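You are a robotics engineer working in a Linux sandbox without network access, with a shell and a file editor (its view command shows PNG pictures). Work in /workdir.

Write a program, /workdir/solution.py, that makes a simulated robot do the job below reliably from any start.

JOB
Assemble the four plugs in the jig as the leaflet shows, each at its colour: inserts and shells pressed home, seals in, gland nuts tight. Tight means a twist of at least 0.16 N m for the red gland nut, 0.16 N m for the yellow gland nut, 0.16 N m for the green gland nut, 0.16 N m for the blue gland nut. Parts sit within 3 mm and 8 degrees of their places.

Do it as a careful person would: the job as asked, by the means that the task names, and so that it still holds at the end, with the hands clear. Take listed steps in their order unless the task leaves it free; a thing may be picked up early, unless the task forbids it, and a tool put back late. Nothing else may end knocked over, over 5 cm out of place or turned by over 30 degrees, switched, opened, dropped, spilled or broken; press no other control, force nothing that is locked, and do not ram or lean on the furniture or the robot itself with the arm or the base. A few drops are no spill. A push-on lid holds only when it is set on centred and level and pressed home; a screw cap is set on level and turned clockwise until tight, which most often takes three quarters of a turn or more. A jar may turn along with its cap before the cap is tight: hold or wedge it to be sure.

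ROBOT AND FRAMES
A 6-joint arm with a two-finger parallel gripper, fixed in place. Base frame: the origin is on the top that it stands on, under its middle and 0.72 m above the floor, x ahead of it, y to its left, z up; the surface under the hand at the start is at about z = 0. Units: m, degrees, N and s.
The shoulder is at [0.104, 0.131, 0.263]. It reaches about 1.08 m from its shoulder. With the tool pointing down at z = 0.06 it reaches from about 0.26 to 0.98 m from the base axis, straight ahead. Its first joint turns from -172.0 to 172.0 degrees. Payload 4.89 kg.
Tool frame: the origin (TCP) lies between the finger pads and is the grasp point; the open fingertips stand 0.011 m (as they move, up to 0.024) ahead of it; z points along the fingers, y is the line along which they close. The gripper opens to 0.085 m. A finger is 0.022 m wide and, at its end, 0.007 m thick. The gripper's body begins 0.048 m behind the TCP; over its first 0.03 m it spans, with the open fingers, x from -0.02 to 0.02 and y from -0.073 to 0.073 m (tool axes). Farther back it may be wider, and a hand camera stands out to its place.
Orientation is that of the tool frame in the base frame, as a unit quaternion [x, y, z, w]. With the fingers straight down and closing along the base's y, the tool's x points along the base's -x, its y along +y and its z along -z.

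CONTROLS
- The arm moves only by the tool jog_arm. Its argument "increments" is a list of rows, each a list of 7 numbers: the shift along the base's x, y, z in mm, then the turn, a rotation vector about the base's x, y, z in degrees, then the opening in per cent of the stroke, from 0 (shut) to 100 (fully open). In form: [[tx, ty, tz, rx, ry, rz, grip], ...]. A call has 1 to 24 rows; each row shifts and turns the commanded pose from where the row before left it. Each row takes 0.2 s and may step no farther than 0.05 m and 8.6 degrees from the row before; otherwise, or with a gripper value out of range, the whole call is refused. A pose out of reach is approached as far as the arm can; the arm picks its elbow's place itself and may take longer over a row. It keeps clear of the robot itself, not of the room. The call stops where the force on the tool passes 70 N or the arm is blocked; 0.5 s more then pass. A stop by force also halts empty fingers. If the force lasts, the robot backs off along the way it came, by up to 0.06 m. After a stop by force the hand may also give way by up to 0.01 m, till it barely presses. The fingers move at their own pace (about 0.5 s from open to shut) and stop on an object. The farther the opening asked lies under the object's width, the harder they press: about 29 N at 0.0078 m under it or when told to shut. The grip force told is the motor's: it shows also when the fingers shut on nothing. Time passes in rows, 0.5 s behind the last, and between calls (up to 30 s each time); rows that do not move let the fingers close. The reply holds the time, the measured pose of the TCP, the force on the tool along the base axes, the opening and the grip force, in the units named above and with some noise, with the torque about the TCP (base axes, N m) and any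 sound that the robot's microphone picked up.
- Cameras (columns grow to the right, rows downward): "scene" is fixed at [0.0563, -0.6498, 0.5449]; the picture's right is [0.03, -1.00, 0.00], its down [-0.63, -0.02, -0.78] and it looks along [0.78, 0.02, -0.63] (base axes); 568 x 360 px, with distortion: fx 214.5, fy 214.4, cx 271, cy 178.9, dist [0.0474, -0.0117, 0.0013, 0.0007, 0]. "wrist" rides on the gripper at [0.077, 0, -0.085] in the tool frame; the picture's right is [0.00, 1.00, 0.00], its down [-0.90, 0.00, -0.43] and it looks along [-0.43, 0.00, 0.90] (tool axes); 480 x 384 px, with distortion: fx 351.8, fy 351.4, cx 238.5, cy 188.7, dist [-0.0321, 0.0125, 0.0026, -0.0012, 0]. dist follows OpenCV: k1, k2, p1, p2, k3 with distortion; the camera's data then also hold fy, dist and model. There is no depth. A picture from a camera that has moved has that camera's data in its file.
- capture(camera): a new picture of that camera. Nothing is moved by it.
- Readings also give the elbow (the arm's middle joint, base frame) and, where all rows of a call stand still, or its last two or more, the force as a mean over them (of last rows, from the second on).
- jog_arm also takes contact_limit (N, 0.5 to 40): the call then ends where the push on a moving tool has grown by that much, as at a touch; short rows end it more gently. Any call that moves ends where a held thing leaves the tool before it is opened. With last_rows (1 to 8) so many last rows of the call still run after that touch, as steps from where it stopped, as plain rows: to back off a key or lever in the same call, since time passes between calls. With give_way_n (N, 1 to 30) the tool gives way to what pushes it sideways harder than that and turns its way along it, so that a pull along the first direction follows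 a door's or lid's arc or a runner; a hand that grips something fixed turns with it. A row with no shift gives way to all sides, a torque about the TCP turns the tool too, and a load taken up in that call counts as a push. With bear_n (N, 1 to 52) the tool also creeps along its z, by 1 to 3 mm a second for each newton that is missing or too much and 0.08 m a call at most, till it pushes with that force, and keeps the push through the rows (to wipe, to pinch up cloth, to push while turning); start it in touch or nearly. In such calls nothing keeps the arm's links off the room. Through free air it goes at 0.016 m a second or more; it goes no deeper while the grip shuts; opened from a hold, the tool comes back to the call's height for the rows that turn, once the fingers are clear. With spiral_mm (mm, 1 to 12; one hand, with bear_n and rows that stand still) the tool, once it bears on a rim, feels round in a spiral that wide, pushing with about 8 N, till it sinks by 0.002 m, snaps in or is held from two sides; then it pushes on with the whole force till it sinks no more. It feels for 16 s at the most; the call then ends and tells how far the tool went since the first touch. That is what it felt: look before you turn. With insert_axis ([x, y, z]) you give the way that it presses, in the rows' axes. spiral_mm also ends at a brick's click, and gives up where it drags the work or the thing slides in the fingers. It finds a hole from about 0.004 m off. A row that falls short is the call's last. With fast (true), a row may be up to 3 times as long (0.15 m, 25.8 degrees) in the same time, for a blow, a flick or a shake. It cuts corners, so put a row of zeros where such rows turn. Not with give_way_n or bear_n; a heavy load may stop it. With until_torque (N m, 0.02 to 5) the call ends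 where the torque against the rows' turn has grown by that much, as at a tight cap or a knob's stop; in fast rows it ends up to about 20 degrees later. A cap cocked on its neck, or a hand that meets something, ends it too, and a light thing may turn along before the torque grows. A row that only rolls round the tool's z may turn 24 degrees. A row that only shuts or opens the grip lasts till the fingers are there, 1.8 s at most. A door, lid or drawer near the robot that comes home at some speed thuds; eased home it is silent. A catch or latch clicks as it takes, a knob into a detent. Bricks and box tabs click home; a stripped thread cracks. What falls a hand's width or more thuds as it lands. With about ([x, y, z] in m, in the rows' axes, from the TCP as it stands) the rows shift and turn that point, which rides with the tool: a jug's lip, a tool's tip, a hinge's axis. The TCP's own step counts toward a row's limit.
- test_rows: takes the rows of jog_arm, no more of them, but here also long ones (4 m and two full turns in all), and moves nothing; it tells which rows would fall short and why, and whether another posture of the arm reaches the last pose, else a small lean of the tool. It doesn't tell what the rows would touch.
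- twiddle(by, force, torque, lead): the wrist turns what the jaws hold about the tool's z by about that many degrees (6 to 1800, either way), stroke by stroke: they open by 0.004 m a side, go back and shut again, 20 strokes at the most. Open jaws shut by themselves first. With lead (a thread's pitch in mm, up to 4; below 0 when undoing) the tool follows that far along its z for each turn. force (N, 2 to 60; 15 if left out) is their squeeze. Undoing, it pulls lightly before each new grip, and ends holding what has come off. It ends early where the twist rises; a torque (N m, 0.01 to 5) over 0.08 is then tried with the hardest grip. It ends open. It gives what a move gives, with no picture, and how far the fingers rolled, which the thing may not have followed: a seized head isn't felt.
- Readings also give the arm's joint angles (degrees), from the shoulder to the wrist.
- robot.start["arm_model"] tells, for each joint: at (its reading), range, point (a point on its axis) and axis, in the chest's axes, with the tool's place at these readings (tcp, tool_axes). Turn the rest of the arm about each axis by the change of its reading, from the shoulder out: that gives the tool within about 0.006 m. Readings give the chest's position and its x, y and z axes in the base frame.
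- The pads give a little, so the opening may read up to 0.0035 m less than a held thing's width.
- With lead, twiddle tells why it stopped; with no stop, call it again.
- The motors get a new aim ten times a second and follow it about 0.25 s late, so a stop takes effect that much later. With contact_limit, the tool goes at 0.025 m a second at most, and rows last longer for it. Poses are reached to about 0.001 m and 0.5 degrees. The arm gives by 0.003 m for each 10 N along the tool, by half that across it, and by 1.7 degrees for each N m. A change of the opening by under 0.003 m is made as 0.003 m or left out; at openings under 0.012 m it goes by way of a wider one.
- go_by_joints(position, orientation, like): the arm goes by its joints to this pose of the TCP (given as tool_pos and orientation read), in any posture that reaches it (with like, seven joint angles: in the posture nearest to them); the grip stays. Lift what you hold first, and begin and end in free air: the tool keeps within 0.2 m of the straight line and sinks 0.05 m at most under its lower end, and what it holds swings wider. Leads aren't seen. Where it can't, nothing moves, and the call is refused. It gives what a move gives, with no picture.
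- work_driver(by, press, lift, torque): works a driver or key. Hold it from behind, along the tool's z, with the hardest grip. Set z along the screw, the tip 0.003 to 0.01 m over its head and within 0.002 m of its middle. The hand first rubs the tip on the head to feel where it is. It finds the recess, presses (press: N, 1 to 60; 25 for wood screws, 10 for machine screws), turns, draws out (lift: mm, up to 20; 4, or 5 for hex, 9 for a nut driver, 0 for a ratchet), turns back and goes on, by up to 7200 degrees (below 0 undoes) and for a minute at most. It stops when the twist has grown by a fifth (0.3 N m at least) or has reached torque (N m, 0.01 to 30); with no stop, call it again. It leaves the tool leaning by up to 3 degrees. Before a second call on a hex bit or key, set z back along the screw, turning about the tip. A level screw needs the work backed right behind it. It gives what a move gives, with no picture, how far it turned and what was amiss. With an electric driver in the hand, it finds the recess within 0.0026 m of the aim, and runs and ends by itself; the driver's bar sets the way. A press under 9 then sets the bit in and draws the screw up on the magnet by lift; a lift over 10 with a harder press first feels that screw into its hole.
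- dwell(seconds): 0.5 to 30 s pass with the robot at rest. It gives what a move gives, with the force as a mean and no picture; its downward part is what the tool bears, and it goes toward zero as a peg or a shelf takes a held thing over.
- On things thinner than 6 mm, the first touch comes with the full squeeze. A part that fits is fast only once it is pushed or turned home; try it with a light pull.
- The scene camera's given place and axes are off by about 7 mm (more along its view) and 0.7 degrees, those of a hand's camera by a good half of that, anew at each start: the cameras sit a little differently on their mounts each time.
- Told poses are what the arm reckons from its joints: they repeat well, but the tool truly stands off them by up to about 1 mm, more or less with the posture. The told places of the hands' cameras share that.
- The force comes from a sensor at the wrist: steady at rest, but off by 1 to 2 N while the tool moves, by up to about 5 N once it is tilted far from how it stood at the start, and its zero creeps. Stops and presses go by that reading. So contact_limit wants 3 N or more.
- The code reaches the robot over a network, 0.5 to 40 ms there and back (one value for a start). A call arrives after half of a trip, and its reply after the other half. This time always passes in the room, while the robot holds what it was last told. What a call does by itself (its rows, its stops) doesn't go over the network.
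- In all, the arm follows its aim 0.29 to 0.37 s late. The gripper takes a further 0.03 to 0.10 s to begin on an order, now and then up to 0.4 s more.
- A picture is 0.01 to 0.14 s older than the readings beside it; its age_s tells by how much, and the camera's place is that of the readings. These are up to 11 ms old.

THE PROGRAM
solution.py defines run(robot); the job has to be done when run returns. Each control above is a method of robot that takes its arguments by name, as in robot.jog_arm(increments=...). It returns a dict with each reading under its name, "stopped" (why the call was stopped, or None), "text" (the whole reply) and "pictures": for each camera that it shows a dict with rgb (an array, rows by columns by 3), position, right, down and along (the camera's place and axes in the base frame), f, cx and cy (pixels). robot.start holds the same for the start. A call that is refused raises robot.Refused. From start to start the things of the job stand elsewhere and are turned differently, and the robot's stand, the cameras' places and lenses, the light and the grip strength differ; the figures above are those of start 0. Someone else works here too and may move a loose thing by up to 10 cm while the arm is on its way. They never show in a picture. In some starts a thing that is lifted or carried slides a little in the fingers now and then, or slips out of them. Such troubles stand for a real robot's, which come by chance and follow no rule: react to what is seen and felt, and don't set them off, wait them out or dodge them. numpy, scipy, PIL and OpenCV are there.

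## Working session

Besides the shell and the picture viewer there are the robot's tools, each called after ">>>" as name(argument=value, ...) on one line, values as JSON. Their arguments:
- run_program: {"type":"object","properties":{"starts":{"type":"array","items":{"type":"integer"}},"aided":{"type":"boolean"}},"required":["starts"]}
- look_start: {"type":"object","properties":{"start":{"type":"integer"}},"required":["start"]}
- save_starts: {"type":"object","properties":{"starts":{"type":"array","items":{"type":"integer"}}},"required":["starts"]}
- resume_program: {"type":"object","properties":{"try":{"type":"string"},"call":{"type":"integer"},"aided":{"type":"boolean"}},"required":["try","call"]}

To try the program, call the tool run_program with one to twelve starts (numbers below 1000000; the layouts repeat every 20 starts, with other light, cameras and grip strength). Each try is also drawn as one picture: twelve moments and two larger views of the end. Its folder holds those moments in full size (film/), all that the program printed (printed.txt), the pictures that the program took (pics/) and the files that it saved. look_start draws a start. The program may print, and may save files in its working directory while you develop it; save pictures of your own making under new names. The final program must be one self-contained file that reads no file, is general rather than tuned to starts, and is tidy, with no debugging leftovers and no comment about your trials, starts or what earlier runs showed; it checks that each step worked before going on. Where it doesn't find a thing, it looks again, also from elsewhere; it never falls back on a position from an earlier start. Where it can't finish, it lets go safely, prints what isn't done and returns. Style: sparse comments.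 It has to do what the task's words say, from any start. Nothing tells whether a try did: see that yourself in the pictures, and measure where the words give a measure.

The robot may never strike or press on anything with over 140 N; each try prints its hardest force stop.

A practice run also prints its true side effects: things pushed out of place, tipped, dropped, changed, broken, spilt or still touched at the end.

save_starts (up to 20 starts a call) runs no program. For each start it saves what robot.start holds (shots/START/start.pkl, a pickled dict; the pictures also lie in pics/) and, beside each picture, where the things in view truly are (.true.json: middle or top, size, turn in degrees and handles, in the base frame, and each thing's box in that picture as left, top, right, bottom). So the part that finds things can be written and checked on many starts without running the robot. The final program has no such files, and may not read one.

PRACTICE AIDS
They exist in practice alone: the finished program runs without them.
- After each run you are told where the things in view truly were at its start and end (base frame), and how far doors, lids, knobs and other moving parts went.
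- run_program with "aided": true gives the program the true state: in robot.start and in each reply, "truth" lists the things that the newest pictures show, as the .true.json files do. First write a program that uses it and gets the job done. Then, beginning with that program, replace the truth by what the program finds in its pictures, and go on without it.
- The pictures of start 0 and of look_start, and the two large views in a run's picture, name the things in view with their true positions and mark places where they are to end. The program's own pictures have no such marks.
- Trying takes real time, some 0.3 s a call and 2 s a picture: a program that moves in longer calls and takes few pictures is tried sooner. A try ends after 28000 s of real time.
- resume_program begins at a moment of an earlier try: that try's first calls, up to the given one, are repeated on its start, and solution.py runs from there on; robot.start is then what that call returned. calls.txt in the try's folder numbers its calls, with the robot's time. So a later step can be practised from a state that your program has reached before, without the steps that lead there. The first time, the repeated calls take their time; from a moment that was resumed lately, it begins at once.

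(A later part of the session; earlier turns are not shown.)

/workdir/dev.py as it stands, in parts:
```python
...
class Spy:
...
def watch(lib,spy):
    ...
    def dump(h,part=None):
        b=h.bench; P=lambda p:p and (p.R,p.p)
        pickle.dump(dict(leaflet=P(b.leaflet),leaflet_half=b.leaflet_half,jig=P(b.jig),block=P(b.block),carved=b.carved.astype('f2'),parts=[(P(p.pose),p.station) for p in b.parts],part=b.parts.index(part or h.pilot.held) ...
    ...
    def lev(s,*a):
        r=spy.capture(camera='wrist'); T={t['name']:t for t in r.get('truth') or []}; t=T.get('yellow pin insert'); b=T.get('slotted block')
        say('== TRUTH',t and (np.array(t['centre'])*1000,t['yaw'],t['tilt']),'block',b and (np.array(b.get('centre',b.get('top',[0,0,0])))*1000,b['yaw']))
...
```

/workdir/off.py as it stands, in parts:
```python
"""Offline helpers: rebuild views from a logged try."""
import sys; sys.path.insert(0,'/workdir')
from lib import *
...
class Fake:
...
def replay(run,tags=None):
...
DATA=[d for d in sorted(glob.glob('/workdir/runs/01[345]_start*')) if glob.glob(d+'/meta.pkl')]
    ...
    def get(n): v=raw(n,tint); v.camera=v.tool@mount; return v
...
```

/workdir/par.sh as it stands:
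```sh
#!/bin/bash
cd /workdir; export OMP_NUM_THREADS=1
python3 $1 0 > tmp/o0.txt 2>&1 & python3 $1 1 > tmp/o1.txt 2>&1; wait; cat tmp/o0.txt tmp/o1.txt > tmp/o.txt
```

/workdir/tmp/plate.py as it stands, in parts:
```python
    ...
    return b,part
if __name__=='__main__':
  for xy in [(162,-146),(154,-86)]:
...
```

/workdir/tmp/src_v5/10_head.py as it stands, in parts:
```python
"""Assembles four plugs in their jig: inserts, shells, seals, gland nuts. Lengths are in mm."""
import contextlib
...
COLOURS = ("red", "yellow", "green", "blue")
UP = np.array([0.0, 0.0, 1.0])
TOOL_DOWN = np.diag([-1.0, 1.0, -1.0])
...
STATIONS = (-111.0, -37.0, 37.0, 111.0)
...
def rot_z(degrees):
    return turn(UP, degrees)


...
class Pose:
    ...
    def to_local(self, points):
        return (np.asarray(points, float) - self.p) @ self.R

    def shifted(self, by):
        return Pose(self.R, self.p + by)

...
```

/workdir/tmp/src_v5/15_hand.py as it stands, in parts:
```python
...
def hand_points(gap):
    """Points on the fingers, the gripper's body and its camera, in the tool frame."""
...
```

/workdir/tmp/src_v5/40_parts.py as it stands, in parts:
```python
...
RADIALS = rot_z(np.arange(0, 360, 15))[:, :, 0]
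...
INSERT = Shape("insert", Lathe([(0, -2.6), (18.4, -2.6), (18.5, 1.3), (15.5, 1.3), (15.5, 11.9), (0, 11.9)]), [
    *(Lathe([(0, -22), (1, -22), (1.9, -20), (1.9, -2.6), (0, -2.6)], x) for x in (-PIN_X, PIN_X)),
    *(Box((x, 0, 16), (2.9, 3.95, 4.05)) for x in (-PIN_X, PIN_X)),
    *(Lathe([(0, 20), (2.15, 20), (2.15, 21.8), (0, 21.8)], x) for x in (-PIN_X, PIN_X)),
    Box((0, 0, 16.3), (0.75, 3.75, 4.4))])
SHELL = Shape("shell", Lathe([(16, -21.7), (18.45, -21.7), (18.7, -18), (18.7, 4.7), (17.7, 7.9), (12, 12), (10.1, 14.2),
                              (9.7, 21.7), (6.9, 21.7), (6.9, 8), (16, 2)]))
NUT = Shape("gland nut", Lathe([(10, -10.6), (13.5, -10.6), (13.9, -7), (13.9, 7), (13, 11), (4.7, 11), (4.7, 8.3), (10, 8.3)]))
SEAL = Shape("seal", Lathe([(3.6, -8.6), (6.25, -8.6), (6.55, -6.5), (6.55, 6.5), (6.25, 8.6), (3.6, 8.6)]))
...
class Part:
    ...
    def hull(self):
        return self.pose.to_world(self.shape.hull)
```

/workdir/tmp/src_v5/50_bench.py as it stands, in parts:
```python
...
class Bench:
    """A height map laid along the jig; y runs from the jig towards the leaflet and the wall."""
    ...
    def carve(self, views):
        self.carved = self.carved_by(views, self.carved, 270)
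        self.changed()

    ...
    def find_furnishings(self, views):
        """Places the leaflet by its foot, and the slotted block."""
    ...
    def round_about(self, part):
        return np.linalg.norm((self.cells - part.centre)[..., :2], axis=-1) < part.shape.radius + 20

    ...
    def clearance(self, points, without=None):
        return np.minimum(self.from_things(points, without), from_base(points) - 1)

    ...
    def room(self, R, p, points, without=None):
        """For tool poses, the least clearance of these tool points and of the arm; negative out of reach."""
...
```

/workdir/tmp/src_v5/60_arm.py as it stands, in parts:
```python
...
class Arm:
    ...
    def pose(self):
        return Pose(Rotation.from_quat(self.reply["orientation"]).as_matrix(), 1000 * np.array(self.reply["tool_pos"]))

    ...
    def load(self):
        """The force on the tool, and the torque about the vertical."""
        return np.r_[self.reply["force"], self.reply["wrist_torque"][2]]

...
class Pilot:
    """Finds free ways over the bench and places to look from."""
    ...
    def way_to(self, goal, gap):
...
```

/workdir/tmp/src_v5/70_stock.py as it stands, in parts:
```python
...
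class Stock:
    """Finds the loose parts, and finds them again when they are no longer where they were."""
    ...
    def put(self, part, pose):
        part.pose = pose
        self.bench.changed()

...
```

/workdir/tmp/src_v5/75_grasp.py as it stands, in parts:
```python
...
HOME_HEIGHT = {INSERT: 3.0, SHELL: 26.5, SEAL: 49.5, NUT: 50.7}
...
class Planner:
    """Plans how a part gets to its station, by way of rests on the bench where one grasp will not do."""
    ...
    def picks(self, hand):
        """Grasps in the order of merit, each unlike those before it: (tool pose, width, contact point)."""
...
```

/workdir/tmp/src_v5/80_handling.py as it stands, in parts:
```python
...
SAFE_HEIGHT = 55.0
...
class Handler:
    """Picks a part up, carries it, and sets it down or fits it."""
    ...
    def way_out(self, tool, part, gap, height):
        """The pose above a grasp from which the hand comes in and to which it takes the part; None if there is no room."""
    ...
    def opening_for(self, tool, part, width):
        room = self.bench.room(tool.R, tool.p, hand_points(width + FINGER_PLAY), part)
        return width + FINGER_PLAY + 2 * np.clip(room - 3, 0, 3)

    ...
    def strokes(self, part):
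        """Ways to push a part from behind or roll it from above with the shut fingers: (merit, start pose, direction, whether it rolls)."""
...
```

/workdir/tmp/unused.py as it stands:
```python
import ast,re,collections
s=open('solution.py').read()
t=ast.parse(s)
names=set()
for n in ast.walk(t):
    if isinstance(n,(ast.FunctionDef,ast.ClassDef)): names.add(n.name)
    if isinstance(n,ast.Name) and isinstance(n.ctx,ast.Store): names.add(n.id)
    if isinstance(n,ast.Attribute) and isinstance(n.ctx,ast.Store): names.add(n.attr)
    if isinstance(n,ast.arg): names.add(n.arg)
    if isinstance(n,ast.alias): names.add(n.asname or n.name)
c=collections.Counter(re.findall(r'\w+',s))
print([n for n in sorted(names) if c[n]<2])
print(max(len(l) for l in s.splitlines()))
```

```bash
cd /workdir && cat > tmp/mc.py <<'E'
"""Monte Carlo: a part is moved by up to 10 cm; can the program still get at it?"""
import sys; sys.path.insert(0,'/workdir')
from off import *
import os
class FakeArm:
    def can_follow(s,w): return True
def scene(d):
    f=f'/workdir/tmp/scene{d.split("start")[1]}.pkl'
    if not os.path.exists(f):
        meta,V=replay(d,lambda r:r['tag'] in('jig','survey'))
        b=Bench(Pose(*meta['jig'])); b.carve(V); b.find_furnishings(V); P=lambda p:p and (p.R,p.p)
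        pickle.dump(dict(jig=P(b.jig),leaflet=P(b.leaflet),half=b.leaflet_half,block=P(b.block),carved=b.carved,T=meta['T']),open(f,'wb'))
    s=pickle.load(open(f,'rb')); P=lambda p:p and Pose(*p)
    b=Bench(P(s['jig'])); b.leaflet,b.leaflet_half,b.block,b.carved=P(s['leaflet']),s['half'],P(s['block']),s['carved'].copy()
    arm=FakeArm(); arm.aim=Pose(TOOL_DOWN,b.jig.p+150*UP); arm.gap=85; pil=Pilot(arm,b); st=Stock(pil); h=Handler(st)
    seals=[t for k,t in s['T'].items() if 'seal' in k]
    for p in st.parts:
        t=(seals.pop(0) if seals else None) if p.shape is SEAL else s['T'].get(f"{p.colour} "+{INSERT:'pin insert',SHELL:'plug shell',NUT:'gland nut'}[p.shape])
        p.pose=t and Pose(rot_z(t['yaw']),np.array(t['centre'])*1000); p.tilt=t and t['tilt']
        if t: b.carved[b.round_about(p)]=0
    return b,pil,st,h
def feasible(b,pil,h,part,station):
    arm=pil.arm; pl=Planner(b,part,station)
    for tool,w,c in pl.picks(arm.aim):
        gap=h.opening_for(tool,part,w); above=h.way_out(tool,part,gap,max(SAFE_HEIGHT,part.hull()[:,2].max()+10))
        if above and pil.way_to(above,gap): return 'pick'
    for _,start,way,rolling in sorted(h.strokes(part),key=first,reverse=True)[:14]:
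        end=start.shifted(45*way); above,beyond=(h.way_out(p,part,0.0,90) for p in(start,end))
        if above and beyond and pil.way_to(above,0.0): return 'nudge'
    return 'NONE'
def setup(b,st,i,pose):
    for k,p in enumerate(st.parts[:i]): p.pose=b.jig@Pose(np.eye(3),[STATIONS[k%4],0,HOME_HEIGHT[p.shape]]); p.station=COLOURS[k%4]
    part=st.parts[i]; part.tries=5; st.put(part,pose); return part,b.jig@Pose(np.eye(3),[STATIONS[i%4],0,0])
if __name__=='__main__':
  out=[]
  for d in DATA[int(sys.argv[1])::2]:
    b,pil,st,h=scene(d); rng=np.random.default_rng(1); n=0; res=[]
    for i,part in enumerate(st.parts):
        if part.pose is None or part.tilt>10 or part.pose.p[2]>24: continue
        p0=part.pose; setup(b,st,i,p0); k=0
        for _ in range(200):
            q=p0.shifted(RADIALS[0]@rot_z(rng.uniform(0,360))*rng.uniform(40,100))
            if b.clearance(q.p*[1,1,0]+RADIALS*(part.shape.width/2+8)+3*UP,part).min()<0: continue
            k+=1; n+=1
            R=rot_z(np.arange(0,360,30))@TOOL_DOWN
            if b.room(R,np.tile(q.p+10*UP,(12,1)),hand_points(part.shape.width+6),part).max()<4:
                _,station=setup(b,st,i,q); r=feasible(b,pil,h,part,station); res.append(r)
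                if r!='pick': print(d[-7:],part,r,b.frame.to_local(q.p)[:2].round(),'leaflet',b.leaflet.to_local(q.p)[:2].round(),'r',np.linalg.norm(q.p[:2]).round(),flush=True); out.append((d,i,q.R,q.p,r))
                st.put(part,p0)
            if k==8: break
    print('==',d[-7:],n,'samples',len(res),'hard',res.count('nudge'),'nudge',res.count('NONE'),'none',flush=True)
  pickle.dump(out,open(f'/workdir/tmp/mc{sys.argv[1]}.pkl','wb'))
E
timeout 560 bash par.sh tmp/mc.py; cat tmp/o0.txt tmp/o1.txt | cut -c1-110
```

```text
_start0 yellow shell nudge [390. 159.] leaflet [390. -46.] r 1139.0
_start0 yellow shell NONE [417. 110.] leaflet [417. -95.] r 1147.0
== _start0 104 samples 75 hard 1 nudge 1 none
start11 red shell NONE [360. -22.] leaflet [ 395. -195.] r 223.0
start11 red shell NONE [ 336. -111.] leaflet [ 380. -286.] r 174.0
start11 seal NONE [228. 319.] leaflet [232. 131.] r 585.0
== start11 112 samples 84 hard 0 nudge 3 none
start13 seal NONE [477.  30.] leaflet [ 462. -180.] r 1086.0
start13 blue gland nut nudge [-235.  342.] leaflet [-250.  132.] r 686.0
start13 blue gland nut nudge [-224.  321.] leaflet [-239.  111.] r 673.0
== _start1 112 samples 85 hard 0 nudge 0 none
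start12 seal NONE [503.  56.] leaflet [ 523. -144.] r 1119.0
start12 blue gland nut nudge [-260.  334.] leaflet [-240.  134.] r 671.0
== start12 104 samples 69 hard 1 nudge 1 none
start14 red shell nudge [476.  59.] leaflet [ 496. -129.] r 1094.0
start14 seal NONE [442. 188.] leaflet [457.  -1.] r 1107.0
```

```bash
cd /workdir && pkill -f tmp/mc.py; sed -i 's/np.tile(q.p+10\*UP,(12,1))/np.tile(q.p*[1,1,0]+(max(q.p[2]-3,6)+24)*UP,(12,1))/; s/if k==8: break/if k==12: break/' tmp/mc.py && timeout 575 bash par.sh tmp/mc.py; pkill -f tmp/mc.py; cat tmp/o0.txt tmp/o1.txt | cut -c1-110
```

```text
_start0 yellow shell nudge [409.  87.] leaflet [ 409. -118.] r 1133.0
_start0 yellow shell nudge [395.  80.] leaflet [ 395. -125.] r 1117.0
_start0 yellow shell nudge [396. 111.] leaflet [396. -94.] r 1129.0
_start0 seal nudge [243. 243.] leaflet [243.  38.] r 1043.0
== _start0 156 samples 40 hard 4 nudge 0 none
start11 red shell NONE [364. -18.] leaflet [ 400. -191.] r 224.0
start11 red shell NONE [ 352. -122.] leaflet [ 397. -295.] r 155.0
== start11 168 samples 44 hard 0 nudge 2 none
start13 blue gland nut nudge [-223.  329.] leaflet [-238.  119.] r 681.0
== start13 156 samples 46 hard 1 nudge 0 none
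start15 red shell NONE [436.   3.] leaflet [ 306. -197.] r 1136.0
start15 red shell NONE [463. -46.] leaflet [ 333. -246.] r 1152.0
start15 red shell NONE [455. -69.] leaflet [ 325. -269.] r 1140.0
start15 seal NONE [429.  62.] leaflet [ 299. -138.] r 1145.0
start15 seal NONE [431.  12.] leaflet [ 301. -188.] r 1134.0
start15 seal NONE [419.  22.] leaflet [ 289. -178.] r 1124.0
_start1 red gland nut NONE [-399.  308.] leaflet [-339.  113.] r 1020.0
_start1 red gland nut NONE [-297.  305.] leaflet [-237.  110.] r 932.0
== _start1 168 samples 64 hard 0 nudge 2 none
start12 seal NONE [451. 121.] leaflet [471. -79.] r 1090.0
start12 seal NONE [484.  19.] leaflet [ 504. -181.] r 1090.0
== start12 156 samples 25 hard 0 nudge 2 none
start14 red shell nudge [475.  39.] leaflet [ 496. -149.] r 1087.0
start14 seal nudge [214. 250.] leaflet [227.  53.] r 935.0
start14 seal NONE [254. 321.] leaflet [265. 126.] r 1008.0
start14 seal NONE [406. 260.] leaflet [419.  69.] r 1106.0
== start14 156 samples 45 hard 2 nudge 2 none
start19 red shell nudge [494. -91.] leaflet [ 504. -291.] r 1078.0
start19 red shell nudge [497. -55.] leaflet [ 507. -255.] r 1087.0
start19 red shell nudge [502. -35.] leaflet [ 512. -235.] r 1095.0
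```

```bash
cd /workdir && pkill -f tmp/mc.py; cmp solution.py tmp/final_v5.py && echo same
```

```text
same
```

>>> run_program(starts=[270,271,273,274,275,276,277,278,279,280,282,312])

```text
start 270: the program ran to its end; ended at 1009 s after 837 calls; force stops 0; side effects: none; picture: runs/071_start270/film.png
truly, at the start (base frame, m): cord seal middle [0.424, -0.662, 0.009], turned -86.0 degrees; cord seal middle [0.298, -0.819, 0.009], turned -60.0 degrees; cord seal middle [0.427, -0.834, 0.009], turned -153.0 degrees; cord seal middle [0.343, -0.839, 0.009], turned 162.0 degrees; red pin insert middle [0.256, -0.294, 0.027], turned -84.0 degrees; red plug shell middle [0.229, -0.84, 0.022], turned -58.0 degrees; red gland nut middle [0.373, -0.356, 0.011], turned -110.0 degrees; yellow pin insert middle [0.327, -0.203, 0.022], turned -51.0 degrees; yellow plug shell middle [0.265, -0.913, 0.022], turned -82.0 degrees; yellow gland nut middle [0.382, -0.408, 0.011], turned -68.0 degrees; green pin insert middle [0.262, -0.359, 0.027], turned -84.0 degrees; green plug shell middle [0.149, -0.633, 0.022], turned -68.0 degrees; green gland nut middle [0.488, -0.286, 0.011], turned 149.0 degrees; blue pin insert middle [0.196, -0.366, 0.027], turned -84.0 degrees; blue plug shell middle [0.355, -0.767, 0.022], turned -3.0 degrees; blue gland nut middle [0.425, -0.312, 0.011], turned -137.0 degrees
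truly, at the end (base frame, m): cord seal middle [0.26, -0.459, 0.075], turned -133.0 degrees; cord seal middle [0.261, -0.533, 0.076], turned -17.0 degrees; cord seal middle [0.26, -0.681, 0.076], turned -125.0 degrees; cord seal middle [0.26, -0.607, 0.076], turned 140.0 degrees; red plug shell middle [0.26, -0.459, 0.052], turned -74.0 degrees; red gland nut middle [0.26, -0.459, 0.077], turned -173.0 degrees; yellow pin insert middle [0.26, -0.533, 0.029], turned -90.0 degrees; yellow plug shell middle [0.26, -0.533, 0.053], turned -52.0 degrees; yellow gland nut middle [0.26, -0.533, 0.077], turned -115.0 degrees; green pin insert middle [0.26, -0.607, 0.029], turned -90.0 degrees; green plug shell middle [0.26, -0.607, 0.053], turned -54.0 degrees; green gland nut middle [0.26, -0.607, 0.077], turned 134.0 degrees; blue plug shell middle [0.26, -0.681, 0.053], turned -19.0 degrees; blue gland nut middle [0.26, -0.681, 0.077], turned -151.0 degrees; plug leaflet middle [0.558, -0.58, 0.133], turned -88.0 degrees; slotted block middle [0.226, -0.33, 0.012], turned -84.0 degrees
red plug: assembled
yellow plug: assembled
green plug: assembled
blue plug: assembled

start 271: the program ran to its end; ended at 1598 s after 1289 calls; force stops 0; side effects: none; picture: runs/071_start271/film.png
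truly, at the start (base frame, m): cord seal middle [0.423, -0.305, 0.009], turned 7.0 degrees; cord seal middle [0.286, -0.372, 0.009], turned 5.0 degrees; cord seal middle [0.206, -0.379, 0.009], turned -86.0 degrees; cord seal middle [0.201, -0.463, 0.009], turned -8.0 degrees; red pin insert middle [0.785, -0.311, 0.018], turned -172.0 degrees; red plug shell middle [0.162, -0.146, 0.022], turned -84.0 degrees; red gland nut middle [0.841, -0.42, 0.011], turned -33.0 degrees; yellow pin insert middle [0.88, -0.143, 0.022], turned -101.0 degrees; yellow plug shell middle [0.166, -0.281, 0.022], turned -82.0 degrees; yellow gland nut middle [0.719, -0.292, 0.011], turned -146.0 degrees; green pin insert middle [0.626, -0.297, 0.022], turned -152.0 degrees; green plug shell middle [0.368, -0.11, 0.022], turned -48.0 degrees; green gland nut middle [0.677, -0.352, 0.011], turned 97.0 degrees; blue pin insert middle [0.678, -0.136, 0.027], turned -170.0 degrees; blue plug shell middle [0.274, -0.23, 0.022], turned -89.0 degrees; blue gland nut middle [0.868, -0.288, 0.011], turned -60.0 degrees
truly, at the end (base frame, m): cord seal middle [0.591, -0.21, 0.076], turned -42.0 degrees; cord seal middle [0.517, -0.21, 0.075], turned -1.0 degrees; cord seal middle [0.443, -0.21, 0.076], turned -87.0 degrees; cord seal middle [0.37, -0.209, 0.075], turned 168.0 degrees; red plug shell middle [0.591, -0.21, 0.053], turned -29.0 degrees; red gland nut middle [0.591, -0.21, 0.077], turned -85.0 degrees; yellow pin insert middle [0.517, -0.21, 0.029], turned -180.0 degrees; yellow plug shell middle [0.517, -0.21, 0.052], turned -52.0 degrees; yellow gland nut middle [0.517, -0.21, 0.077], turned 180.0 degrees; green pin insert middle [0.443, -0.21, 0.029], turned 179.0 degrees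; green plug shell middle [0.443, -0.21, 0.053], turned -95.0 degrees; green gland nut middle [0.443, -0.21, 0.077], turned 30.0 degrees; blue plug shell middle [0.369, -0.209, 0.052], turned 131.0 degrees; blue gland nut middle [0.369, -0.209, 0.076], turned -168.0 degrees; plug leaflet middle [0.481, -0.515, 0.133], turned 175.0 degrees; slotted block middle [0.717, -0.162, 0.012], turned -170.0 degrees
Trouble: could not lift the yellow gland nut.
red plug: assembled
yellow plug: assembled
green plug: assembled
blue plug: assembled

start 273: the program ran to its end; ended at 1037 s after 840 calls; force stops 0; side effects: none; picture: runs/071_start273/film.png
truly, at the start (base frame, m): cord seal middle [0.3, -0.782, 0.009], turned -152.0 degrees; cord seal middle [0.419, -0.846, 0.009], turned 168.0 degrees; cord seal middle [0.346, -0.837, 0.009], turned 119.0 degrees; cord seal middle [0.282, -0.956, 0.009], turned 116.0 degrees; red pin insert middle [0.318, -0.272, 0.027], turned -90.0 degrees; red plug shell middle [0.149, -0.798, 0.022], turned 119.0 degrees; red gland nut middle [0.437, -0.3, 0.011], turned -63.0 degrees; yellow pin insert middle [0.104, -0.342, 0.022], turned -12.0 degrees; yellow plug shell middle [0.263, -0.894, 0.022], turned 85.0 degrees; yellow gland nut middle [0.392, -0.429, 0.011], turned 100.0 degrees; green pin insert middle [0.313, -0.405, 0.018], turned 138.0 degrees; green plug shell middle [0.246, -0.784, 0.022], turned -70.0 degrees; green gland nut middle [0.412, -0.368, 0.011], turned -21.0 degrees; blue pin insert middle [0.252, -0.338, 0.027], turned -90.0 degrees; blue plug shell middle [0.376, -0.774, 0.022], turned -10.0 degrees; blue gland nut middle [0.565, -0.28, 0.011], turned 150.0 degrees
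truly, at the end (base frame, m): cord seal middle [0.26, -0.459, 0.075], turned -106.0 degrees; cord seal middle [0.261, -0.607, 0.076], turned 124.0 degrees; cord seal middle [0.26, -0.533, 0.076], turned 133.0 degrees; cord seal middle [0.26, -0.681, 0.076], turned 70.0 degrees; red plug shell middle [0.26, -0.459, 0.052], turned 89.0 degrees; red gland nut middle [0.26, -0.459, 0.077], turned -156.0 degrees; yellow pin insert middle [0.26, -0.533, 0.029], turned 90.0 degrees; yellow plug shell middle [0.26, -0.533, 0.053], turned 129.0 degrees; yellow gland nut middle [0.26, -0.533, 0.077], turned 72.0 degrees; green pin insert middle [0.26, -0.607, 0.029], turned -90.0 degrees; green plug shell middle [0.26, -0.607, 0.053], turned -104.0 degrees; green gland nut middle [0.26, -0.607, 0.077], turned -65.0 degrees; blue plug shell middle [0.26, -0.681, 0.053], turned -9.0 degrees; blue gland nut middle [0.26, -0.681, 0.077], turned 169.0 degrees; plug leaflet middle [0.568, -0.581, 0.133], turned -90.0 degrees; slotted block middle [0.285, -0.305, 0.012], turned -90.0 degrees
red plug: assembled
yellow plug: assembled
green plug: assembled
blue plug: assembled

start 274: the program ran to its end; ended at 1028 s after 876 calls; force stops 0; side effects: none; picture: runs/071_start274/film.png
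truly, at the start (base frame, m): cord seal middle [0.341, -0.711, 0.009], turned -125.0 degrees; cord seal middle [0.423, -0.739, 0.009], turned -5.0 degrees; cord seal middle [0.497, -0.849, 0.009], turned 120.0 degrees; cord seal middle [0.438, -0.922, 0.009], turned 26.0 degrees; red pin insert middle [0.336, -0.277, 0.022], turned 117.0 degrees; red plug shell middle [0.268, -0.963, 0.022], turned -20.0 degrees; red gland nut middle [0.422, -0.27, 0.011], turned 162.0 degrees; yellow pin insert middle [0.188, -0.284, 0.027], turned -95.0 degrees; yellow plug shell middle [0.432, -0.833, 0.022], turned 94.0 degrees; yellow gland nut middle [0.36, -0.42, 0.011], turned -42.0 degrees; green pin insert middle [0.248, -0.356, 0.027], turned -95.0 degrees; green plug shell middle [0.15, -0.697, 0.022], turned -97.0 degrees; green gland nut middle [0.418, -0.411, 0.011], turned -4.0 degrees; blue pin insert middle [0.182, -0.35, 0.027], turned -95.0 degrees; blue plug shell middle [0.225, -0.815, 0.022], turned -64.0 degrees; blue gland nut middle [0.457, -0.217, 0.011], turned -79.0 degrees
truly, at the end (base frame, m): cord seal middle [0.261, -0.459, 0.076], turned -171.0 degrees; cord seal middle [0.26, -0.532, 0.076], turned -51.0 degrees; cord seal middle [0.26, -0.607, 0.076], turned 43.0 degrees; cord seal middle [0.261, -0.681, 0.076], turned 1.0 degrees; red plug shell middle [0.26, -0.459, 0.053], turned 12.0 degrees; red gland nut middle [0.26, -0.459, 0.077], turned 100.0 degrees; yellow pin insert middle [0.26, -0.533, 0.029], turned -90.0 degrees; yellow plug shell middle [0.26, -0.533, 0.053], turned 107.0 degrees; yellow gland nut middle [0.26, -0.533, 0.077], turned -91.0 degrees; green pin insert middle [0.26, -0.607, 0.029], turned -90.0 degrees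; green plug shell middle [0.26, -0.607, 0.053], turned -98.0 degrees; green gland nut middle [0.26, -0.607, 0.077], turned -103.0 degrees; blue plug shell middle [0.26, -0.681, 0.053], turned -78.0 degrees; blue gland nut middle [0.26, -0.681, 0.077], turned -138.0 degrees; plug leaflet middle [0.562, -0.555, 0.133], turned -92.0 degrees; slotted block middle [0.218, -0.32, 0.012], turned -95.0 degrees
truly, parts that move: brown mailer left inner wall turns from 90 (shut) to 0 (open) degrees: 0 at the start, 0 to 0 on the way, 0 at the end
red plug: assembled
yellow plug: assembled
green plug: assembled
blue plug: assembled

start 275: the program ran to its end; ended at 1153 s after 905 calls; force stops 0; side effects: none; picture: runs/071_start275/film.png
truly, at the start (base frame, m): cord seal middle [0.8, -0.259, 0.009], turned 69.0 degrees; cord seal middle [0.849, -0.462, 0.009], turned -179.0 degrees; cord seal middle [0.916, -0.508, 0.009], turned -174.0 degrees; cord seal middle [1.008, -0.424, 0.009], turned -172.0 degrees; red pin insert middle [0.515, 0.028, 0.022], turned 25.0 degrees; red plug shell middle [0.896, -0.581, 0.022], turned 79.0 degrees; red gland nut middle [0.578, 0.003, 0.011], turned -171.0 degrees; yellow pin insert middle [0.341, -0.184, 0.027], turned -101.0 degrees; yellow plug shell middle [0.79, -0.519, 0.022], turned -66.0 degrees; yellow gland nut middle [0.573, -0.112, 0.011], turned -18.0 degrees; green pin insert middle [0.456, -0.127, 0.027], turned -14.0 degrees; green plug shell middle [0.589, -0.454, 0.022], turned -137.0 degrees; green gland nut middle [0.719, -0.02, 0.011], turned 109.0 degrees; blue pin insert middle [0.502, -0.227, 0.019], turned -27.0 degrees; blue plug shell middle [0.826, -0.416, 0.022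], turned -121.0 degrees; blue gland nut middle [0.498, -0.048, 0.011], turned 74.0 degrees
truly, at the end (base frame, m): cord seal middle [0.579, -0.212, 0.075], turned 100.0 degrees; cord seal middle [0.631, -0.264, 0.076], turned -136.0 degrees; cord seal middle [0.684, -0.316, 0.076], turned 140.0 degrees; cord seal middle [0.736, -0.369, 0.076], turned 173.0 degrees; red plug shell middle [0.579, -0.211, 0.052], turned 109.0 degrees; red gland nut middle [0.579, -0.211, 0.077], turned 114.0 degrees; yellow pin insert middle [0.631, -0.264, 0.029], turned -45.0 degrees; yellow plug shell middle [0.631, -0.264, 0.053], turned -107.0 degrees; yellow gland nut middle [0.631, -0.264, 0.077], turned -76.0 degrees; green pin insert middle [0.684, -0.316, 0.029], turned -46.0 degrees; green plug shell middle [0.684, -0.316, 0.053], turned -151.0 degrees; green gland nut middle [0.684, -0.316, 0.077], turned 83.0 degrees; blue plug shell middle [0.736, -0.368, 0.053], turned -120.0 degrees; blue gland nut middle [0.736, -0.368, 0.077], turned -114.0 degrees; plug leaflet middle [0.96, -0.175, 0.133], turned -45.0 degrees; slotted block middle [0.417, -0.151, 0.012], turned -14.0 degrees
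red plug: assembled
yellow plug: assembled
green plug: assembled
blue plug: assembled

start 276: the program ran to its end; ended at 1130 s after 926 calls; force stops 0; side effects: none; picture: runs/071_start276/film.png
truly, at the start (base frame, m): cord seal middle [0.887, -0.32, 0.009], turned 133.0 degrees; cord seal middle [0.835, -0.31, 0.009], turned 12.0 degrees; cord seal middle [0.967, -0.427, 0.009], turned 170.0 degrees; cord seal middle [0.916, -0.421, 0.009], turned -130.0 degrees; red pin insert middle [0.38, -0.02, 0.022], turned 17.0 degrees; red plug shell middle [0.611, -0.564, 0.022], turned 118.0 degrees; red gland nut middle [0.718, 0.105, 0.011], turned 19.0 degrees; yellow pin insert middle [0.422, -0.115, 0.027], turned -38.0 degrees; yellow plug shell middle [0.897, -0.475, 0.022], turned -174.0 degrees; yellow gland nut middle [0.594, -0.082, 0.011], turned -53.0 degrees; green pin insert middle [0.514, -0.103, 0.027], turned -38.0 degrees; green plug shell middle [0.802, -0.458, 0.022], turned -159.0 degrees; green gland nut middle [0.637, 0.006, 0.011], turned 157.0 degrees; blue pin insert middle [0.474, -0.155, 0.027], turned -38.0 degrees; blue plug shell middle [0.835, -0.372, 0.022], turned 45.0 degrees; blue gland nut middle [0.502, 0.064, 0.011], turned 179.0 degrees
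truly, at the end (base frame, m): cord seal middle [0.632, -0.264, 0.076], turned 160.0 degrees; cord seal middle [0.579, -0.211, 0.076], turned -35.0 degrees; cord seal middle [0.736, -0.368, 0.076], turned 139.0 degrees; cord seal middle [0.684, -0.316, 0.076], turned -162.0 degrees; red plug shell middle [0.579, -0.211, 0.053], turned 73.0 degrees; red gland nut middle [0.579, -0.211, 0.077], turned -113.0 degrees; yellow pin insert middle [0.631, -0.264, 0.029], turned -46.0 degrees; yellow plug shell middle [0.631, -0.264, 0.053], turned 152.0 degrees; yellow gland nut middle [0.631, -0.264, 0.077], turned -130.0 degrees; green pin insert middle [0.684, -0.316, 0.029], turned -45.0 degrees; green plug shell middle [0.684, -0.316, 0.053], turned -164.0 degrees; green gland nut middle [0.684, -0.316, 0.077], turned 102.0 degrees; blue plug shell middle [0.736, -0.368, 0.053], turned 30.0 degrees; blue gland nut middle [0.736, -0.368, 0.077], turned -12.0 degrees; plug leaflet middle [0.903, -0.101, 0.133], turned -46.0 degrees; slotted block middle [0.468, -0.109, 0.012], turned -38.0 degrees
Trouble: the arm was stopped on its way: stopped in row 15: the held thing left the tool; the commanded pose is now the measured one.
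red plug: assembled
yellow plug: assembled
green plug: assembled
blue plug: assembled

start 277: the program ran to its end; ended at 1015 s after 871 calls; force stops 0; side effects: none; picture: runs/071_start277/film.png
truly, at the start (base frame, m): cord seal middle [0.933, -0.371, 0.009], turned -12.0 degrees; red pin insert middle [0.376, -0.095, 0.027], turned -13.0 degrees; red plug shell middle [0.694, -0.568, 0.022], turned -137.0 degrees; red gland nut middle [0.672, 0.049, 0.011], turned -137.0 degrees; yellow pin insert middle [0.361, -0.16, 0.027], turned -13.0 degrees; yellow plug shell middle [0.896, -0.474, 0.022], turned -76.0 degrees; yellow gland nut middle [0.616, -0.066, 0.011], turned -142.0 degrees; green pin insert middle [0.44, -0.11, 0.027], turned -13.0 degrees; green plug shell middle [0.815, -0.426, 0.022], turned 70.0 degrees; green gland nut middle [0.546, -0.065, 0.011], turned -149.0 degrees; blue pin insert middle [0.426, -0.174, 0.027], turned -13.0 degrees; blue plug shell middle [0.836, -0.346, 0.022], turned -61.0 degrees; blue gland nut middle [0.58, 0.113, 0.011], turned 107.0 degrees; slotted block middle [0.401, -0.135, 0.012], turned -13.0 degrees; white lead middle [0.289, 0.043, 0.003]; black lead middle [0.356, 0.11, 0.003]
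truly, at the end (base frame, m): cord seal middle [0.631, -0.264, 0.075], turned 99.0 degrees; cord seal middle [0.579, -0.212, 0.076], turned -160.0 degrees; cord seal middle [0.684, -0.316, 0.075], turned -86.0 degrees; cord seal middle [0.737, -0.369, 0.075], turned 4.0 degrees; red plug shell middle [0.579, -0.211, 0.053], turned -136.0 degrees; red gland nut middle [0.579, -0.211, 0.077], turned -151.0 degrees; yellow pin insert middle [0.631, -0.264, 0.029], turned -45.0 degrees; yellow plug shell middle [0.631, -0.264, 0.052], turned -92.0 degrees; yellow gland nut middle [0.631, -0.264, 0.077], turned 141.0 degrees; green pin insert middle [0.684, -0.316, 0.029], turned -45.0 degrees; green plug shell middle [0.684, -0.316, 0.052], turned 71.0 degrees; green gland nut middle [0.684, -0.316, 0.077], turned -173.0 degrees; blue plug shell middle [0.736, -0.369, 0.052], turned -46.0 degrees; blue gland nut middle [0.736, -0.369, 0.076], turned -38.0 degrees; plug leaflet middle [0.913, -0.113, 0.133], turned -41.0 degrees; slotted block middle [0.401, -0.135, 0.012], turned -13.0 degrees
truly, parts that move: brown mailer left inner wall turns from 90 (shut) to 0 (open) degrees: 0 at the start, 0 to 0 on the way, 0 at the end
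red plug: assembled
yellow plug: assembled
green plug: assembled
blue plug: assembled

start 278: the program ran to its end; ended at 1184 s after 928 calls; force stops 0; side effects: none; picture: runs/071_start278/film.png
truly, at the start (base frame, m): cord seal middle [0.352, -0.643, 0.009], turned 98.0 degrees; cord seal middle [0.313, -0.66, 0.009], turned -55.0 degrees; cord seal middle [0.433, -0.773, 0.009], turned 42.0 degrees; cord seal middle [0.334, -0.818, 0.009], turned -143.0 degrees; red pin insert middle [0.309, -0.205, 0.027], turned -104.0 degrees; red plug shell middle [0.264, -0.91, 0.022], turned -103.0 degrees; red gland nut middle [0.5, -0.221, 0.011], turned -162.0 degrees; yellow pin insert middle [0.245, -0.189, 0.027], turned -104.0 degrees; yellow plug shell middle [0.249, -0.773, 0.022], turned -47.0 degrees; yellow gland nut middle [0.416, -0.313, 0.011], turned -90.0 degrees; green pin insert middle [0.293, -0.269, 0.027], turned -104.0 degrees; green plug shell middle [0.198, -0.664, 0.022], turned -59.0 degrees; green gland nut middle [0.414, -0.261, 0.011], turned 43.0 degrees; blue pin insert middle [0.161, -0.331, 0.019], turned 163.0 degrees; blue plug shell middle [0.406, -0.661, 0.022], turned -29.0 degrees; blue gland nut middle [0.402, -0.09, 0.011], turned 174.0 degrees
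truly, at the end (base frame, m): cord seal middle [0.26, -0.359, 0.075], turned 139.0 degrees; cord seal middle [0.26, -0.433, 0.075], turned -87.0 degrees; cord seal middle [0.26, -0.507, 0.075], turned -19.0 degrees; cord seal middle [0.26, -0.581, 0.076], turned 173.0 degrees; red plug shell middle [0.26, -0.359, 0.052], turned -118.0 degrees; red gland nut middle [0.26, -0.359, 0.076], turned 103.0 degrees; yellow pin insert middle [0.26, -0.433, 0.029], turned -90.0 degrees; yellow plug shell middle [0.26, -0.433, 0.052], turned -90.0 degrees; yellow gland nut middle [0.26, -0.433, 0.077], turned -150.0 degrees; green pin insert middle [0.26, -0.507, 0.029], turned -90.0 degrees; green plug shell middle [0.26, -0.507, 0.052], turned 2.0 degrees; green gland nut middle [0.26, -0.507, 0.077], turned -61.0 degrees; blue plug shell middle [0.26, -0.581, 0.053], turned -30.0 degrees; blue gland nut middle [0.26, -0.581, 0.077], turned 100.0 degrees; plug leaflet middle [0.554, -0.481, 0.133], turned -90.0 degrees; slotted block middle [0.269, -0.229, 0.012], turned -104.0 degrees
red plug: assembled
yellow plug: assembled
green plug: assembled
blue plug: assembled

start 279: the program ran to its end; ended at 1597 s after 1253 calls; force stops 0; side effects: none; picture: runs/071_start279/film.png
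truly, at the start (base frame, m): cord seal middle [0.347, -0.68, 0.009], turned 35.0 degrees; cord seal middle [0.403, -0.662, 0.009], turned 40.0 degrees; cord seal middle [0.46, -0.887, 0.009], turned -142.0 degrees; cord seal middle [0.243, -0.904, 0.009], turned -155.0 degrees; red pin insert middle [0.176, -0.286, 0.022], turned -6.0 degrees; red plug shell middle [0.196, -0.977, 0.022], turned -45.0 degrees; red gland nut middle [0.494, -0.289, 0.011], turned -51.0 degrees; yellow pin insert middle [0.248, -0.264, 0.027], turned -88.0 degrees; yellow plug shell middle [0.387, -0.875, 0.022], turned -91.0 degrees; yellow gland nut middle [0.4, -0.425, 0.011], turned 60.0 degrees; green pin insert middle [0.316, -0.328, 0.027], turned -88.0 degrees; green plug shell middle [0.248, -0.791, 0.022], turned 128.0 degrees; green gland nut middle [0.324, -0.409, 0.011], turned -79.0 degrees; blue pin insert middle [0.249, -0.391, 0.022], turned 120.0 degrees; blue plug shell middle [0.374, -0.802, 0.022], turned -32.0 degrees; blue gland nut middle [0.387, -0.206, 0.011], turned -117.0 degrees
truly, at the end (base frame, m): cord seal middle [0.26, -0.459, 0.076], turned -53.0 degrees; cord seal middle [0.26, -0.533, 0.075], turned -32.0 degrees; cord seal middle [0.261, -0.681, 0.076], turned -155.0 degrees; cord seal middle [0.26, -0.607, 0.076], turned -155.0 degrees; red plug shell middle [0.26, -0.459, 0.053], turned -44.0 degrees; red gland nut middle [0.26, -0.459, 0.077], turned -127.0 degrees; yellow pin insert middle [0.26, -0.533, 0.029], turned -91.0 degrees; yellow plug shell middle [0.26, -0.533, 0.052], turned 109.0 degrees; yellow gland nut middle [0.26, -0.533, 0.077], turned -57.0 degrees; green pin insert middle [0.26, -0.607, 0.029], turned -90.0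 degrees; green plug shell middle [0.26, -0.607, 0.053], turned 163.0 degrees; green gland nut middle [0.26, -0.607, 0.077], turned -136.0 degrees; blue plug shell middle [0.26, -0.681, 0.053], turned -1.0 degrees; blue gland nut middle [0.26, -0.681, 0.077], turned -98.0 degrees; plug leaflet middle [0.557, -0.56, 0.133], turned -91.0 degrees; slotted block middle [0.282, -0.296, 0.012], turned -88.0 degrees
red plug: assembled
yellow plug: assembled
green plug: assembled
blue plug: assembled

start 280: the program ran to its end; ended at 1093 s after 870 calls; force stops 0; side effects: none; picture: runs/071_start280/film.png
truly, at the start (base frame, m): cord seal middle [0.83, -0.384, 0.009], turned 130.0 degrees; red pin insert middle [0.418, -0.058, 0.022], turned -82.0 degrees; red plug shell middle [0.803, -0.563, 0.022], turned 108.0 degrees; red gland nut middle [0.494, 0.03, 0.011], turned 43.0 degrees; yellow pin insert middle [0.409, -0.248, 0.027], turned -7.0 degrees; yellow plug shell middle [0.975, -0.437, 0.022], turned -49.0 degrees; yellow gland nut middle [0.637, -0.04, 0.011], turned -178.0 degrees; green pin insert middle [0.483, -0.19, 0.027], turned -7.0 degrees; green plug shell middle [0.695, -0.454, 0.022], turned 45.0 degrees; green gland nut middle [0.539, -0.106, 0.011], turned 154.0 degrees; blue pin insert middle [0.475, -0.256, 0.027], turned -7.0 degrees; blue plug shell middle [0.826, -0.306, 0.022], turned -145.0 degrees; blue gland nut middle [0.6, 0.09, 0.011], turned -105.0 degrees; grey lead connector middle [0.366, 0.272, 0.007], turned 45.0 degrees; grey lead middle [0.424, 0.178, 0.003]; grey lead plug middle [0.328, 0.236, 0.008], turned 45.0 degrees
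truly, at the end (base frame, m): cord seal middle [0.58, -0.211, 0.076], turned -102.0 degrees; cord seal middle [0.736, -0.369, 0.076], turned 48.0 degrees; cord seal middle [0.632, -0.263, 0.076], turned 155.0 degrees; cord seal middle [0.684, -0.316, 0.076], turned -62.0 degrees; red plug shell middle [0.579, -0.211, 0.053], turned 16.0 degrees; red gland nut middle [0.579, -0.211, 0.077], turned 26.0 degrees; yellow pin insert middle [0.631, -0.264, 0.029], turned -45.0 degrees; yellow plug shell middle [0.631, -0.264, 0.053], turned 25.0 degrees; yellow gland nut middle [0.631, -0.264, 0.077], turned 122.0 degrees; green pin insert middle [0.684, -0.316, 0.029], turned -45.0 degrees; green plug shell middle [0.684, -0.316, 0.053], turned 0.0 degrees; green gland nut middle [0.684, -0.316, 0.077], turned 81.0 degrees; blue plug shell middle [0.736, -0.368, 0.053], turned -160.0 degrees; blue gland nut middle [0.736, -0.368, 0.077], turned -87.0 degrees; plug leaflet middle [0.872, -0.077, 0.133], turned -44.0 degrees; slotted block middle [0.446, -0.219, 0.012], turned -7.0 degrees
truly, parts that move: brown mailer left inner wall turns from 90 (shut) to 0 (open) degrees: 0 at the start, 0 to 0 on the way, 0 at the end; brown mailer left wall top turns from 90 (shut) to 0 (open) degrees: 0 at the start, 0 to 0 on the way, 0 at the end
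red plug: assembled
yellow plug: assembled
green plug: assembled
blue plug: assembled

start 282: the program ran to its end; ended at 1267 s after 1048 calls; force stops 1, the hardest at 70 N; side effects: none; picture: runs/071_start282/film.png
truly, at the start (base frame, m): cord seal middle [0.372, -0.556, 0.009], turned 122.0 degrees; cord seal middle [0.325, -0.6, 0.009], turned 11.0 degrees; cord seal middle [0.271, -0.775, 0.009], turned 21.0 degrees; cord seal middle [0.458, -0.844, 0.009], turned -110.0 degrees; red pin insert middle [0.281, -0.192, 0.027], turned -94.0 degrees; red plug shell middle [0.1, -0.726, 0.022], turned 53.0 degrees; red gland nut middle [0.384, -0.236, 0.011], turned -99.0 degrees; yellow pin insert middle [0.215, -0.187, 0.027], turned -94.0 degrees; yellow plug shell middle [0.281, -0.895, 0.022], turned -96.0 degrees; yellow gland nut middle [0.349, -0.352, 0.011], turned 37.0 degrees; green pin insert middle [0.276, -0.257, 0.027], turned -94.0 degrees; green plug shell middle [0.106, -0.653, 0.022], turned 88.0 degrees; green gland nut middle [0.46, -0.296, 0.011], turned -179.0 degrees; blue pin insert middle [0.243, -0.334, 0.018], turned 175.0 degrees; blue plug shell middle [0.274, -0.718, 0.022], turned -50.0 degrees; blue gland nut middle [0.435, -0.208, 0.011], turned -174.0 degrees
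truly, at the end (base frame, m): cord seal middle [0.21, -0.409, 0.076], turned 70.0 degrees; cord seal middle [0.211, -0.483, 0.075], turned -23.0 degrees; cord seal middle [0.21, -0.557, 0.075], turned 1.0 degrees; cord seal middle [0.21, -0.63, 0.075], turned -132.0 degrees; red plug shell middle [0.21, -0.409, 0.053], turned 68.0 degrees; red gland nut middle [0.21, -0.409, 0.077], turned 153.0 degrees; yellow pin insert middle [0.21, -0.483, 0.029], turned -90.0 degrees; yellow plug shell middle [0.21, -0.483, 0.052], turned -51.0 degrees; yellow gland nut middle [0.21, -0.483, 0.077], turned -42.0 degrees; green pin insert middle [0.21, -0.557, 0.029], turned -91.0 degrees; green plug shell middle [0.21, -0.557, 0.052], turned 131.0 degrees; green gland nut middle [0.21, -0.557, 0.077], turned 117.0 degrees; blue plug shell middle [0.21, -0.63, 0.052], turned -21.0 degrees; blue gland nut middle [0.21, -0.63, 0.076], turned 118.0 degrees; plug leaflet middle [0.511, -0.55, 0.133], turned -87.0 degrees; slotted block middle [0.246, -0.222, 0.012], turned -94.0 degrees
Trouble: the green shell has moved.
Trouble: the green shell is not where it was.
red plug: assembled
yellow plug: assembled
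green plug: assembled
blue plug: assembled

start 312: the program ran to its end; ended at 1403 s after 1113 calls; force stops 0; side effects: none; picture: runs/071_start312/film.png
truly, at the start (base frame, m): cord seal middle [0.311, -0.774, 0.009], turned -173.0 degrees; cord seal middle [0.385, -0.721, 0.009], turned -152.0 degrees; cord seal middle [0.422, -0.782, 0.009], turned -56.0 degrees; cord seal middle [0.292, -0.982, 0.009], turned 34.0 degrees; red pin insert middle [0.274, -0.223, 0.027], turned -89.0 degrees; red plug shell middle [0.16, -0.811, 0.022], turned -54.0 degrees; red gland nut middle [0.318, -0.357, 0.011], turned -61.0 degrees; yellow pin insert middle [0.208, -0.202, 0.028], turned 94.0 degrees; yellow plug shell middle [0.254, -0.93, 0.022], turned -116.0 degrees; yellow gland nut middle [0.405, -0.425, 0.011], turned -88.0 degrees; green pin insert middle [0.274, -0.289, 0.027], turned -89.0 degrees; green plug shell middle [0.163, -0.714, 0.022], turned -36.0 degrees; green gland nut middle [0.416, -0.338, 0.011], turned -100.0 degrees; blue pin insert middle [0.229, -0.37, 0.022], turned 47.0 degrees; blue plug shell middle [0.335, -0.825, 0.022], turned -85.0 degrees; blue gland nut middle [0.508, -0.293, 0.011], turned 88.0 degrees
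truly, at the end (base frame, m): cord seal middle [0.26, -0.533, 0.075], turned -176.0 degrees; cord seal middle [0.26, -0.459, 0.076], turned -130.0 degrees; cord seal middle [0.26, -0.607, 0.076], turned -26.0 degrees; cord seal middle [0.26, -0.681, 0.076], turned 36.0 degrees; red plug shell middle [0.26, -0.459, 0.053], turned -85.0 degrees; red gland nut middle [0.26, -0.459, 0.077], turned -152.0 degrees; yellow pin insert middle [0.26, -0.533, 0.029], turned 90.0 degrees; yellow plug shell middle [0.26, -0.533, 0.052], turned -104.0 degrees; yellow gland nut middle [0.26, -0.533, 0.077], turned 147.0 degrees; green pin insert middle [0.26, -0.607, 0.029], turned -90.0 degrees; green plug shell middle [0.26, -0.607, 0.053], turned -22.0 degrees; green gland nut middle [0.26, -0.607, 0.077], turned -143.0 degrees; blue plug shell middle [0.26, -0.681, 0.053], turned -73.0 degrees; blue gland nut middle [0.26, -0.681, 0.077], turned 30.0 degrees; plug leaflet middle [0.557, -0.553, 0.133], turned -92.0 degrees; slotted block middle [0.26, -0.289, 0.012], turned -87.0 degrees
Trouble: the yellow insert is wedged in the block, so the others go first.
Trouble: the yellow insert is wedged in the block, so the others go first.
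red plug: assembled
yellow plug: assembled
green plug: assembled
blue plug: assembled
```

```bash
cd /workdir && cmp solution.py tmp/final_v5.py && for d in runs/068_* runs/070_* runs/071_*; do cmp -s $d/solution.py solution.py || echo "differs $d"; done; python tmp/unused.py; grep -n "open(\|pickle\|truth\|import " solution.py | grep -v in_the_open; grep -n "#" solution.py | grep -v "# -----" | cut -c1-170; echo; grep -lE "left the tool|could not lift|slipped" runs/068_*/printed.txt runs/07[01]_*/printed.txt; echo; grep -lE "has moved|not where" runs/068_*/printed.txt runs/07[01]_*/printed.txt
python - <<'E'
import cv2,glob,numpy as np
ims=[]
for d in sorted(glob.glob('runs/071_*')):
    f=max(glob.glob(d+'/pics/*_wrist.png'),key=lambda f:int(f.split('/')[-1].split('_')[0]))
    im=cv2.imread(f)[60:260,60:440].copy(); cv2.putText(im,d[-3:],(5,22),0,0.7,(255,255,255),2); ims.append(im)
cv2.imwrite('tmp/m.png',np.vstack([np.hstack(ims[i:i+3]) for i in range(0,12,3)]))
E
```

```text
['__matmul__', '__str__', 'run']
152
2:import contextlib
3:import copy
4:import itertools
5:import re
7:import cv2
8:import numpy as np
9:from scipy import ndimage
10:from scipy.optimize import least_squares
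11:from scipy.spatial.transform import Rotation
112:# The first joint's limit at the camera mast, by the slope of the upper arm.
726:        # A nut has the same outline both ways round.
780:    # The shelf on the wall: its front edge, and the free height under it and its brackets by y.
883:        # For a part that has proved hard to get at, the hand may go closer to the leaflet.
1235:                # Only a look at its end tells which way round a lying nut is.
1248:# Where the pads take a part: (height on its axis, width there, offset across the pad, depth behind the fingertip, cost).
1254:# The tilts at which a part may be set down, and those at which it then comes to rest.
1257:# The least spin about its axis, in the planner's steps, after which a part looks the same.
1260:# How far above its home a part may be let go.
1382:# Above its place on the plug: where a part begins to enter, and how far short of it it may stop.
1505:            # One picture cannot tell the depth of so small a thing as the seal, so that is only followed along the fingers.
1589:                # Asking for a little less than the slope has wedged the fingers to would make them open and shut again.
1831:        # The push begins only with the tilt; level fingertips would jolt on the block.
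1948:            # It may have slipped onto its plug; whether it has is felt next.

runs/068_start255/printed.txt
runs/068_start292/printed.txt
runs/070_start258/printed.txt
runs/071_start271/printed.txt
runs/071_start276/printed.txt

runs/068_start251/printed.txt
runs/068_start255/printed.txt
runs/068_start257/printed.txt
runs/068_start292/printed.txt
runs/070_start261/printed.txt
runs/070_start262/printed.txt
runs/070_start266/printed.txt
runs/071_start282/printed.txt
```

View /workdir/tmp/m.png

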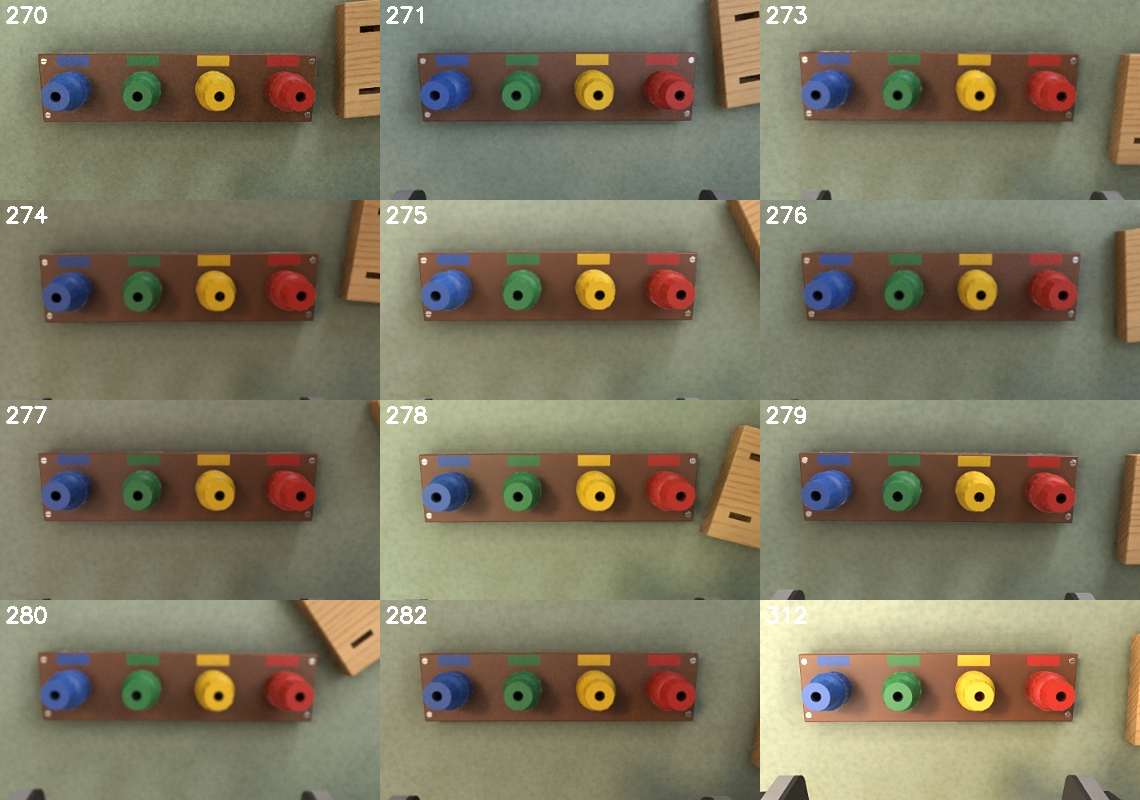

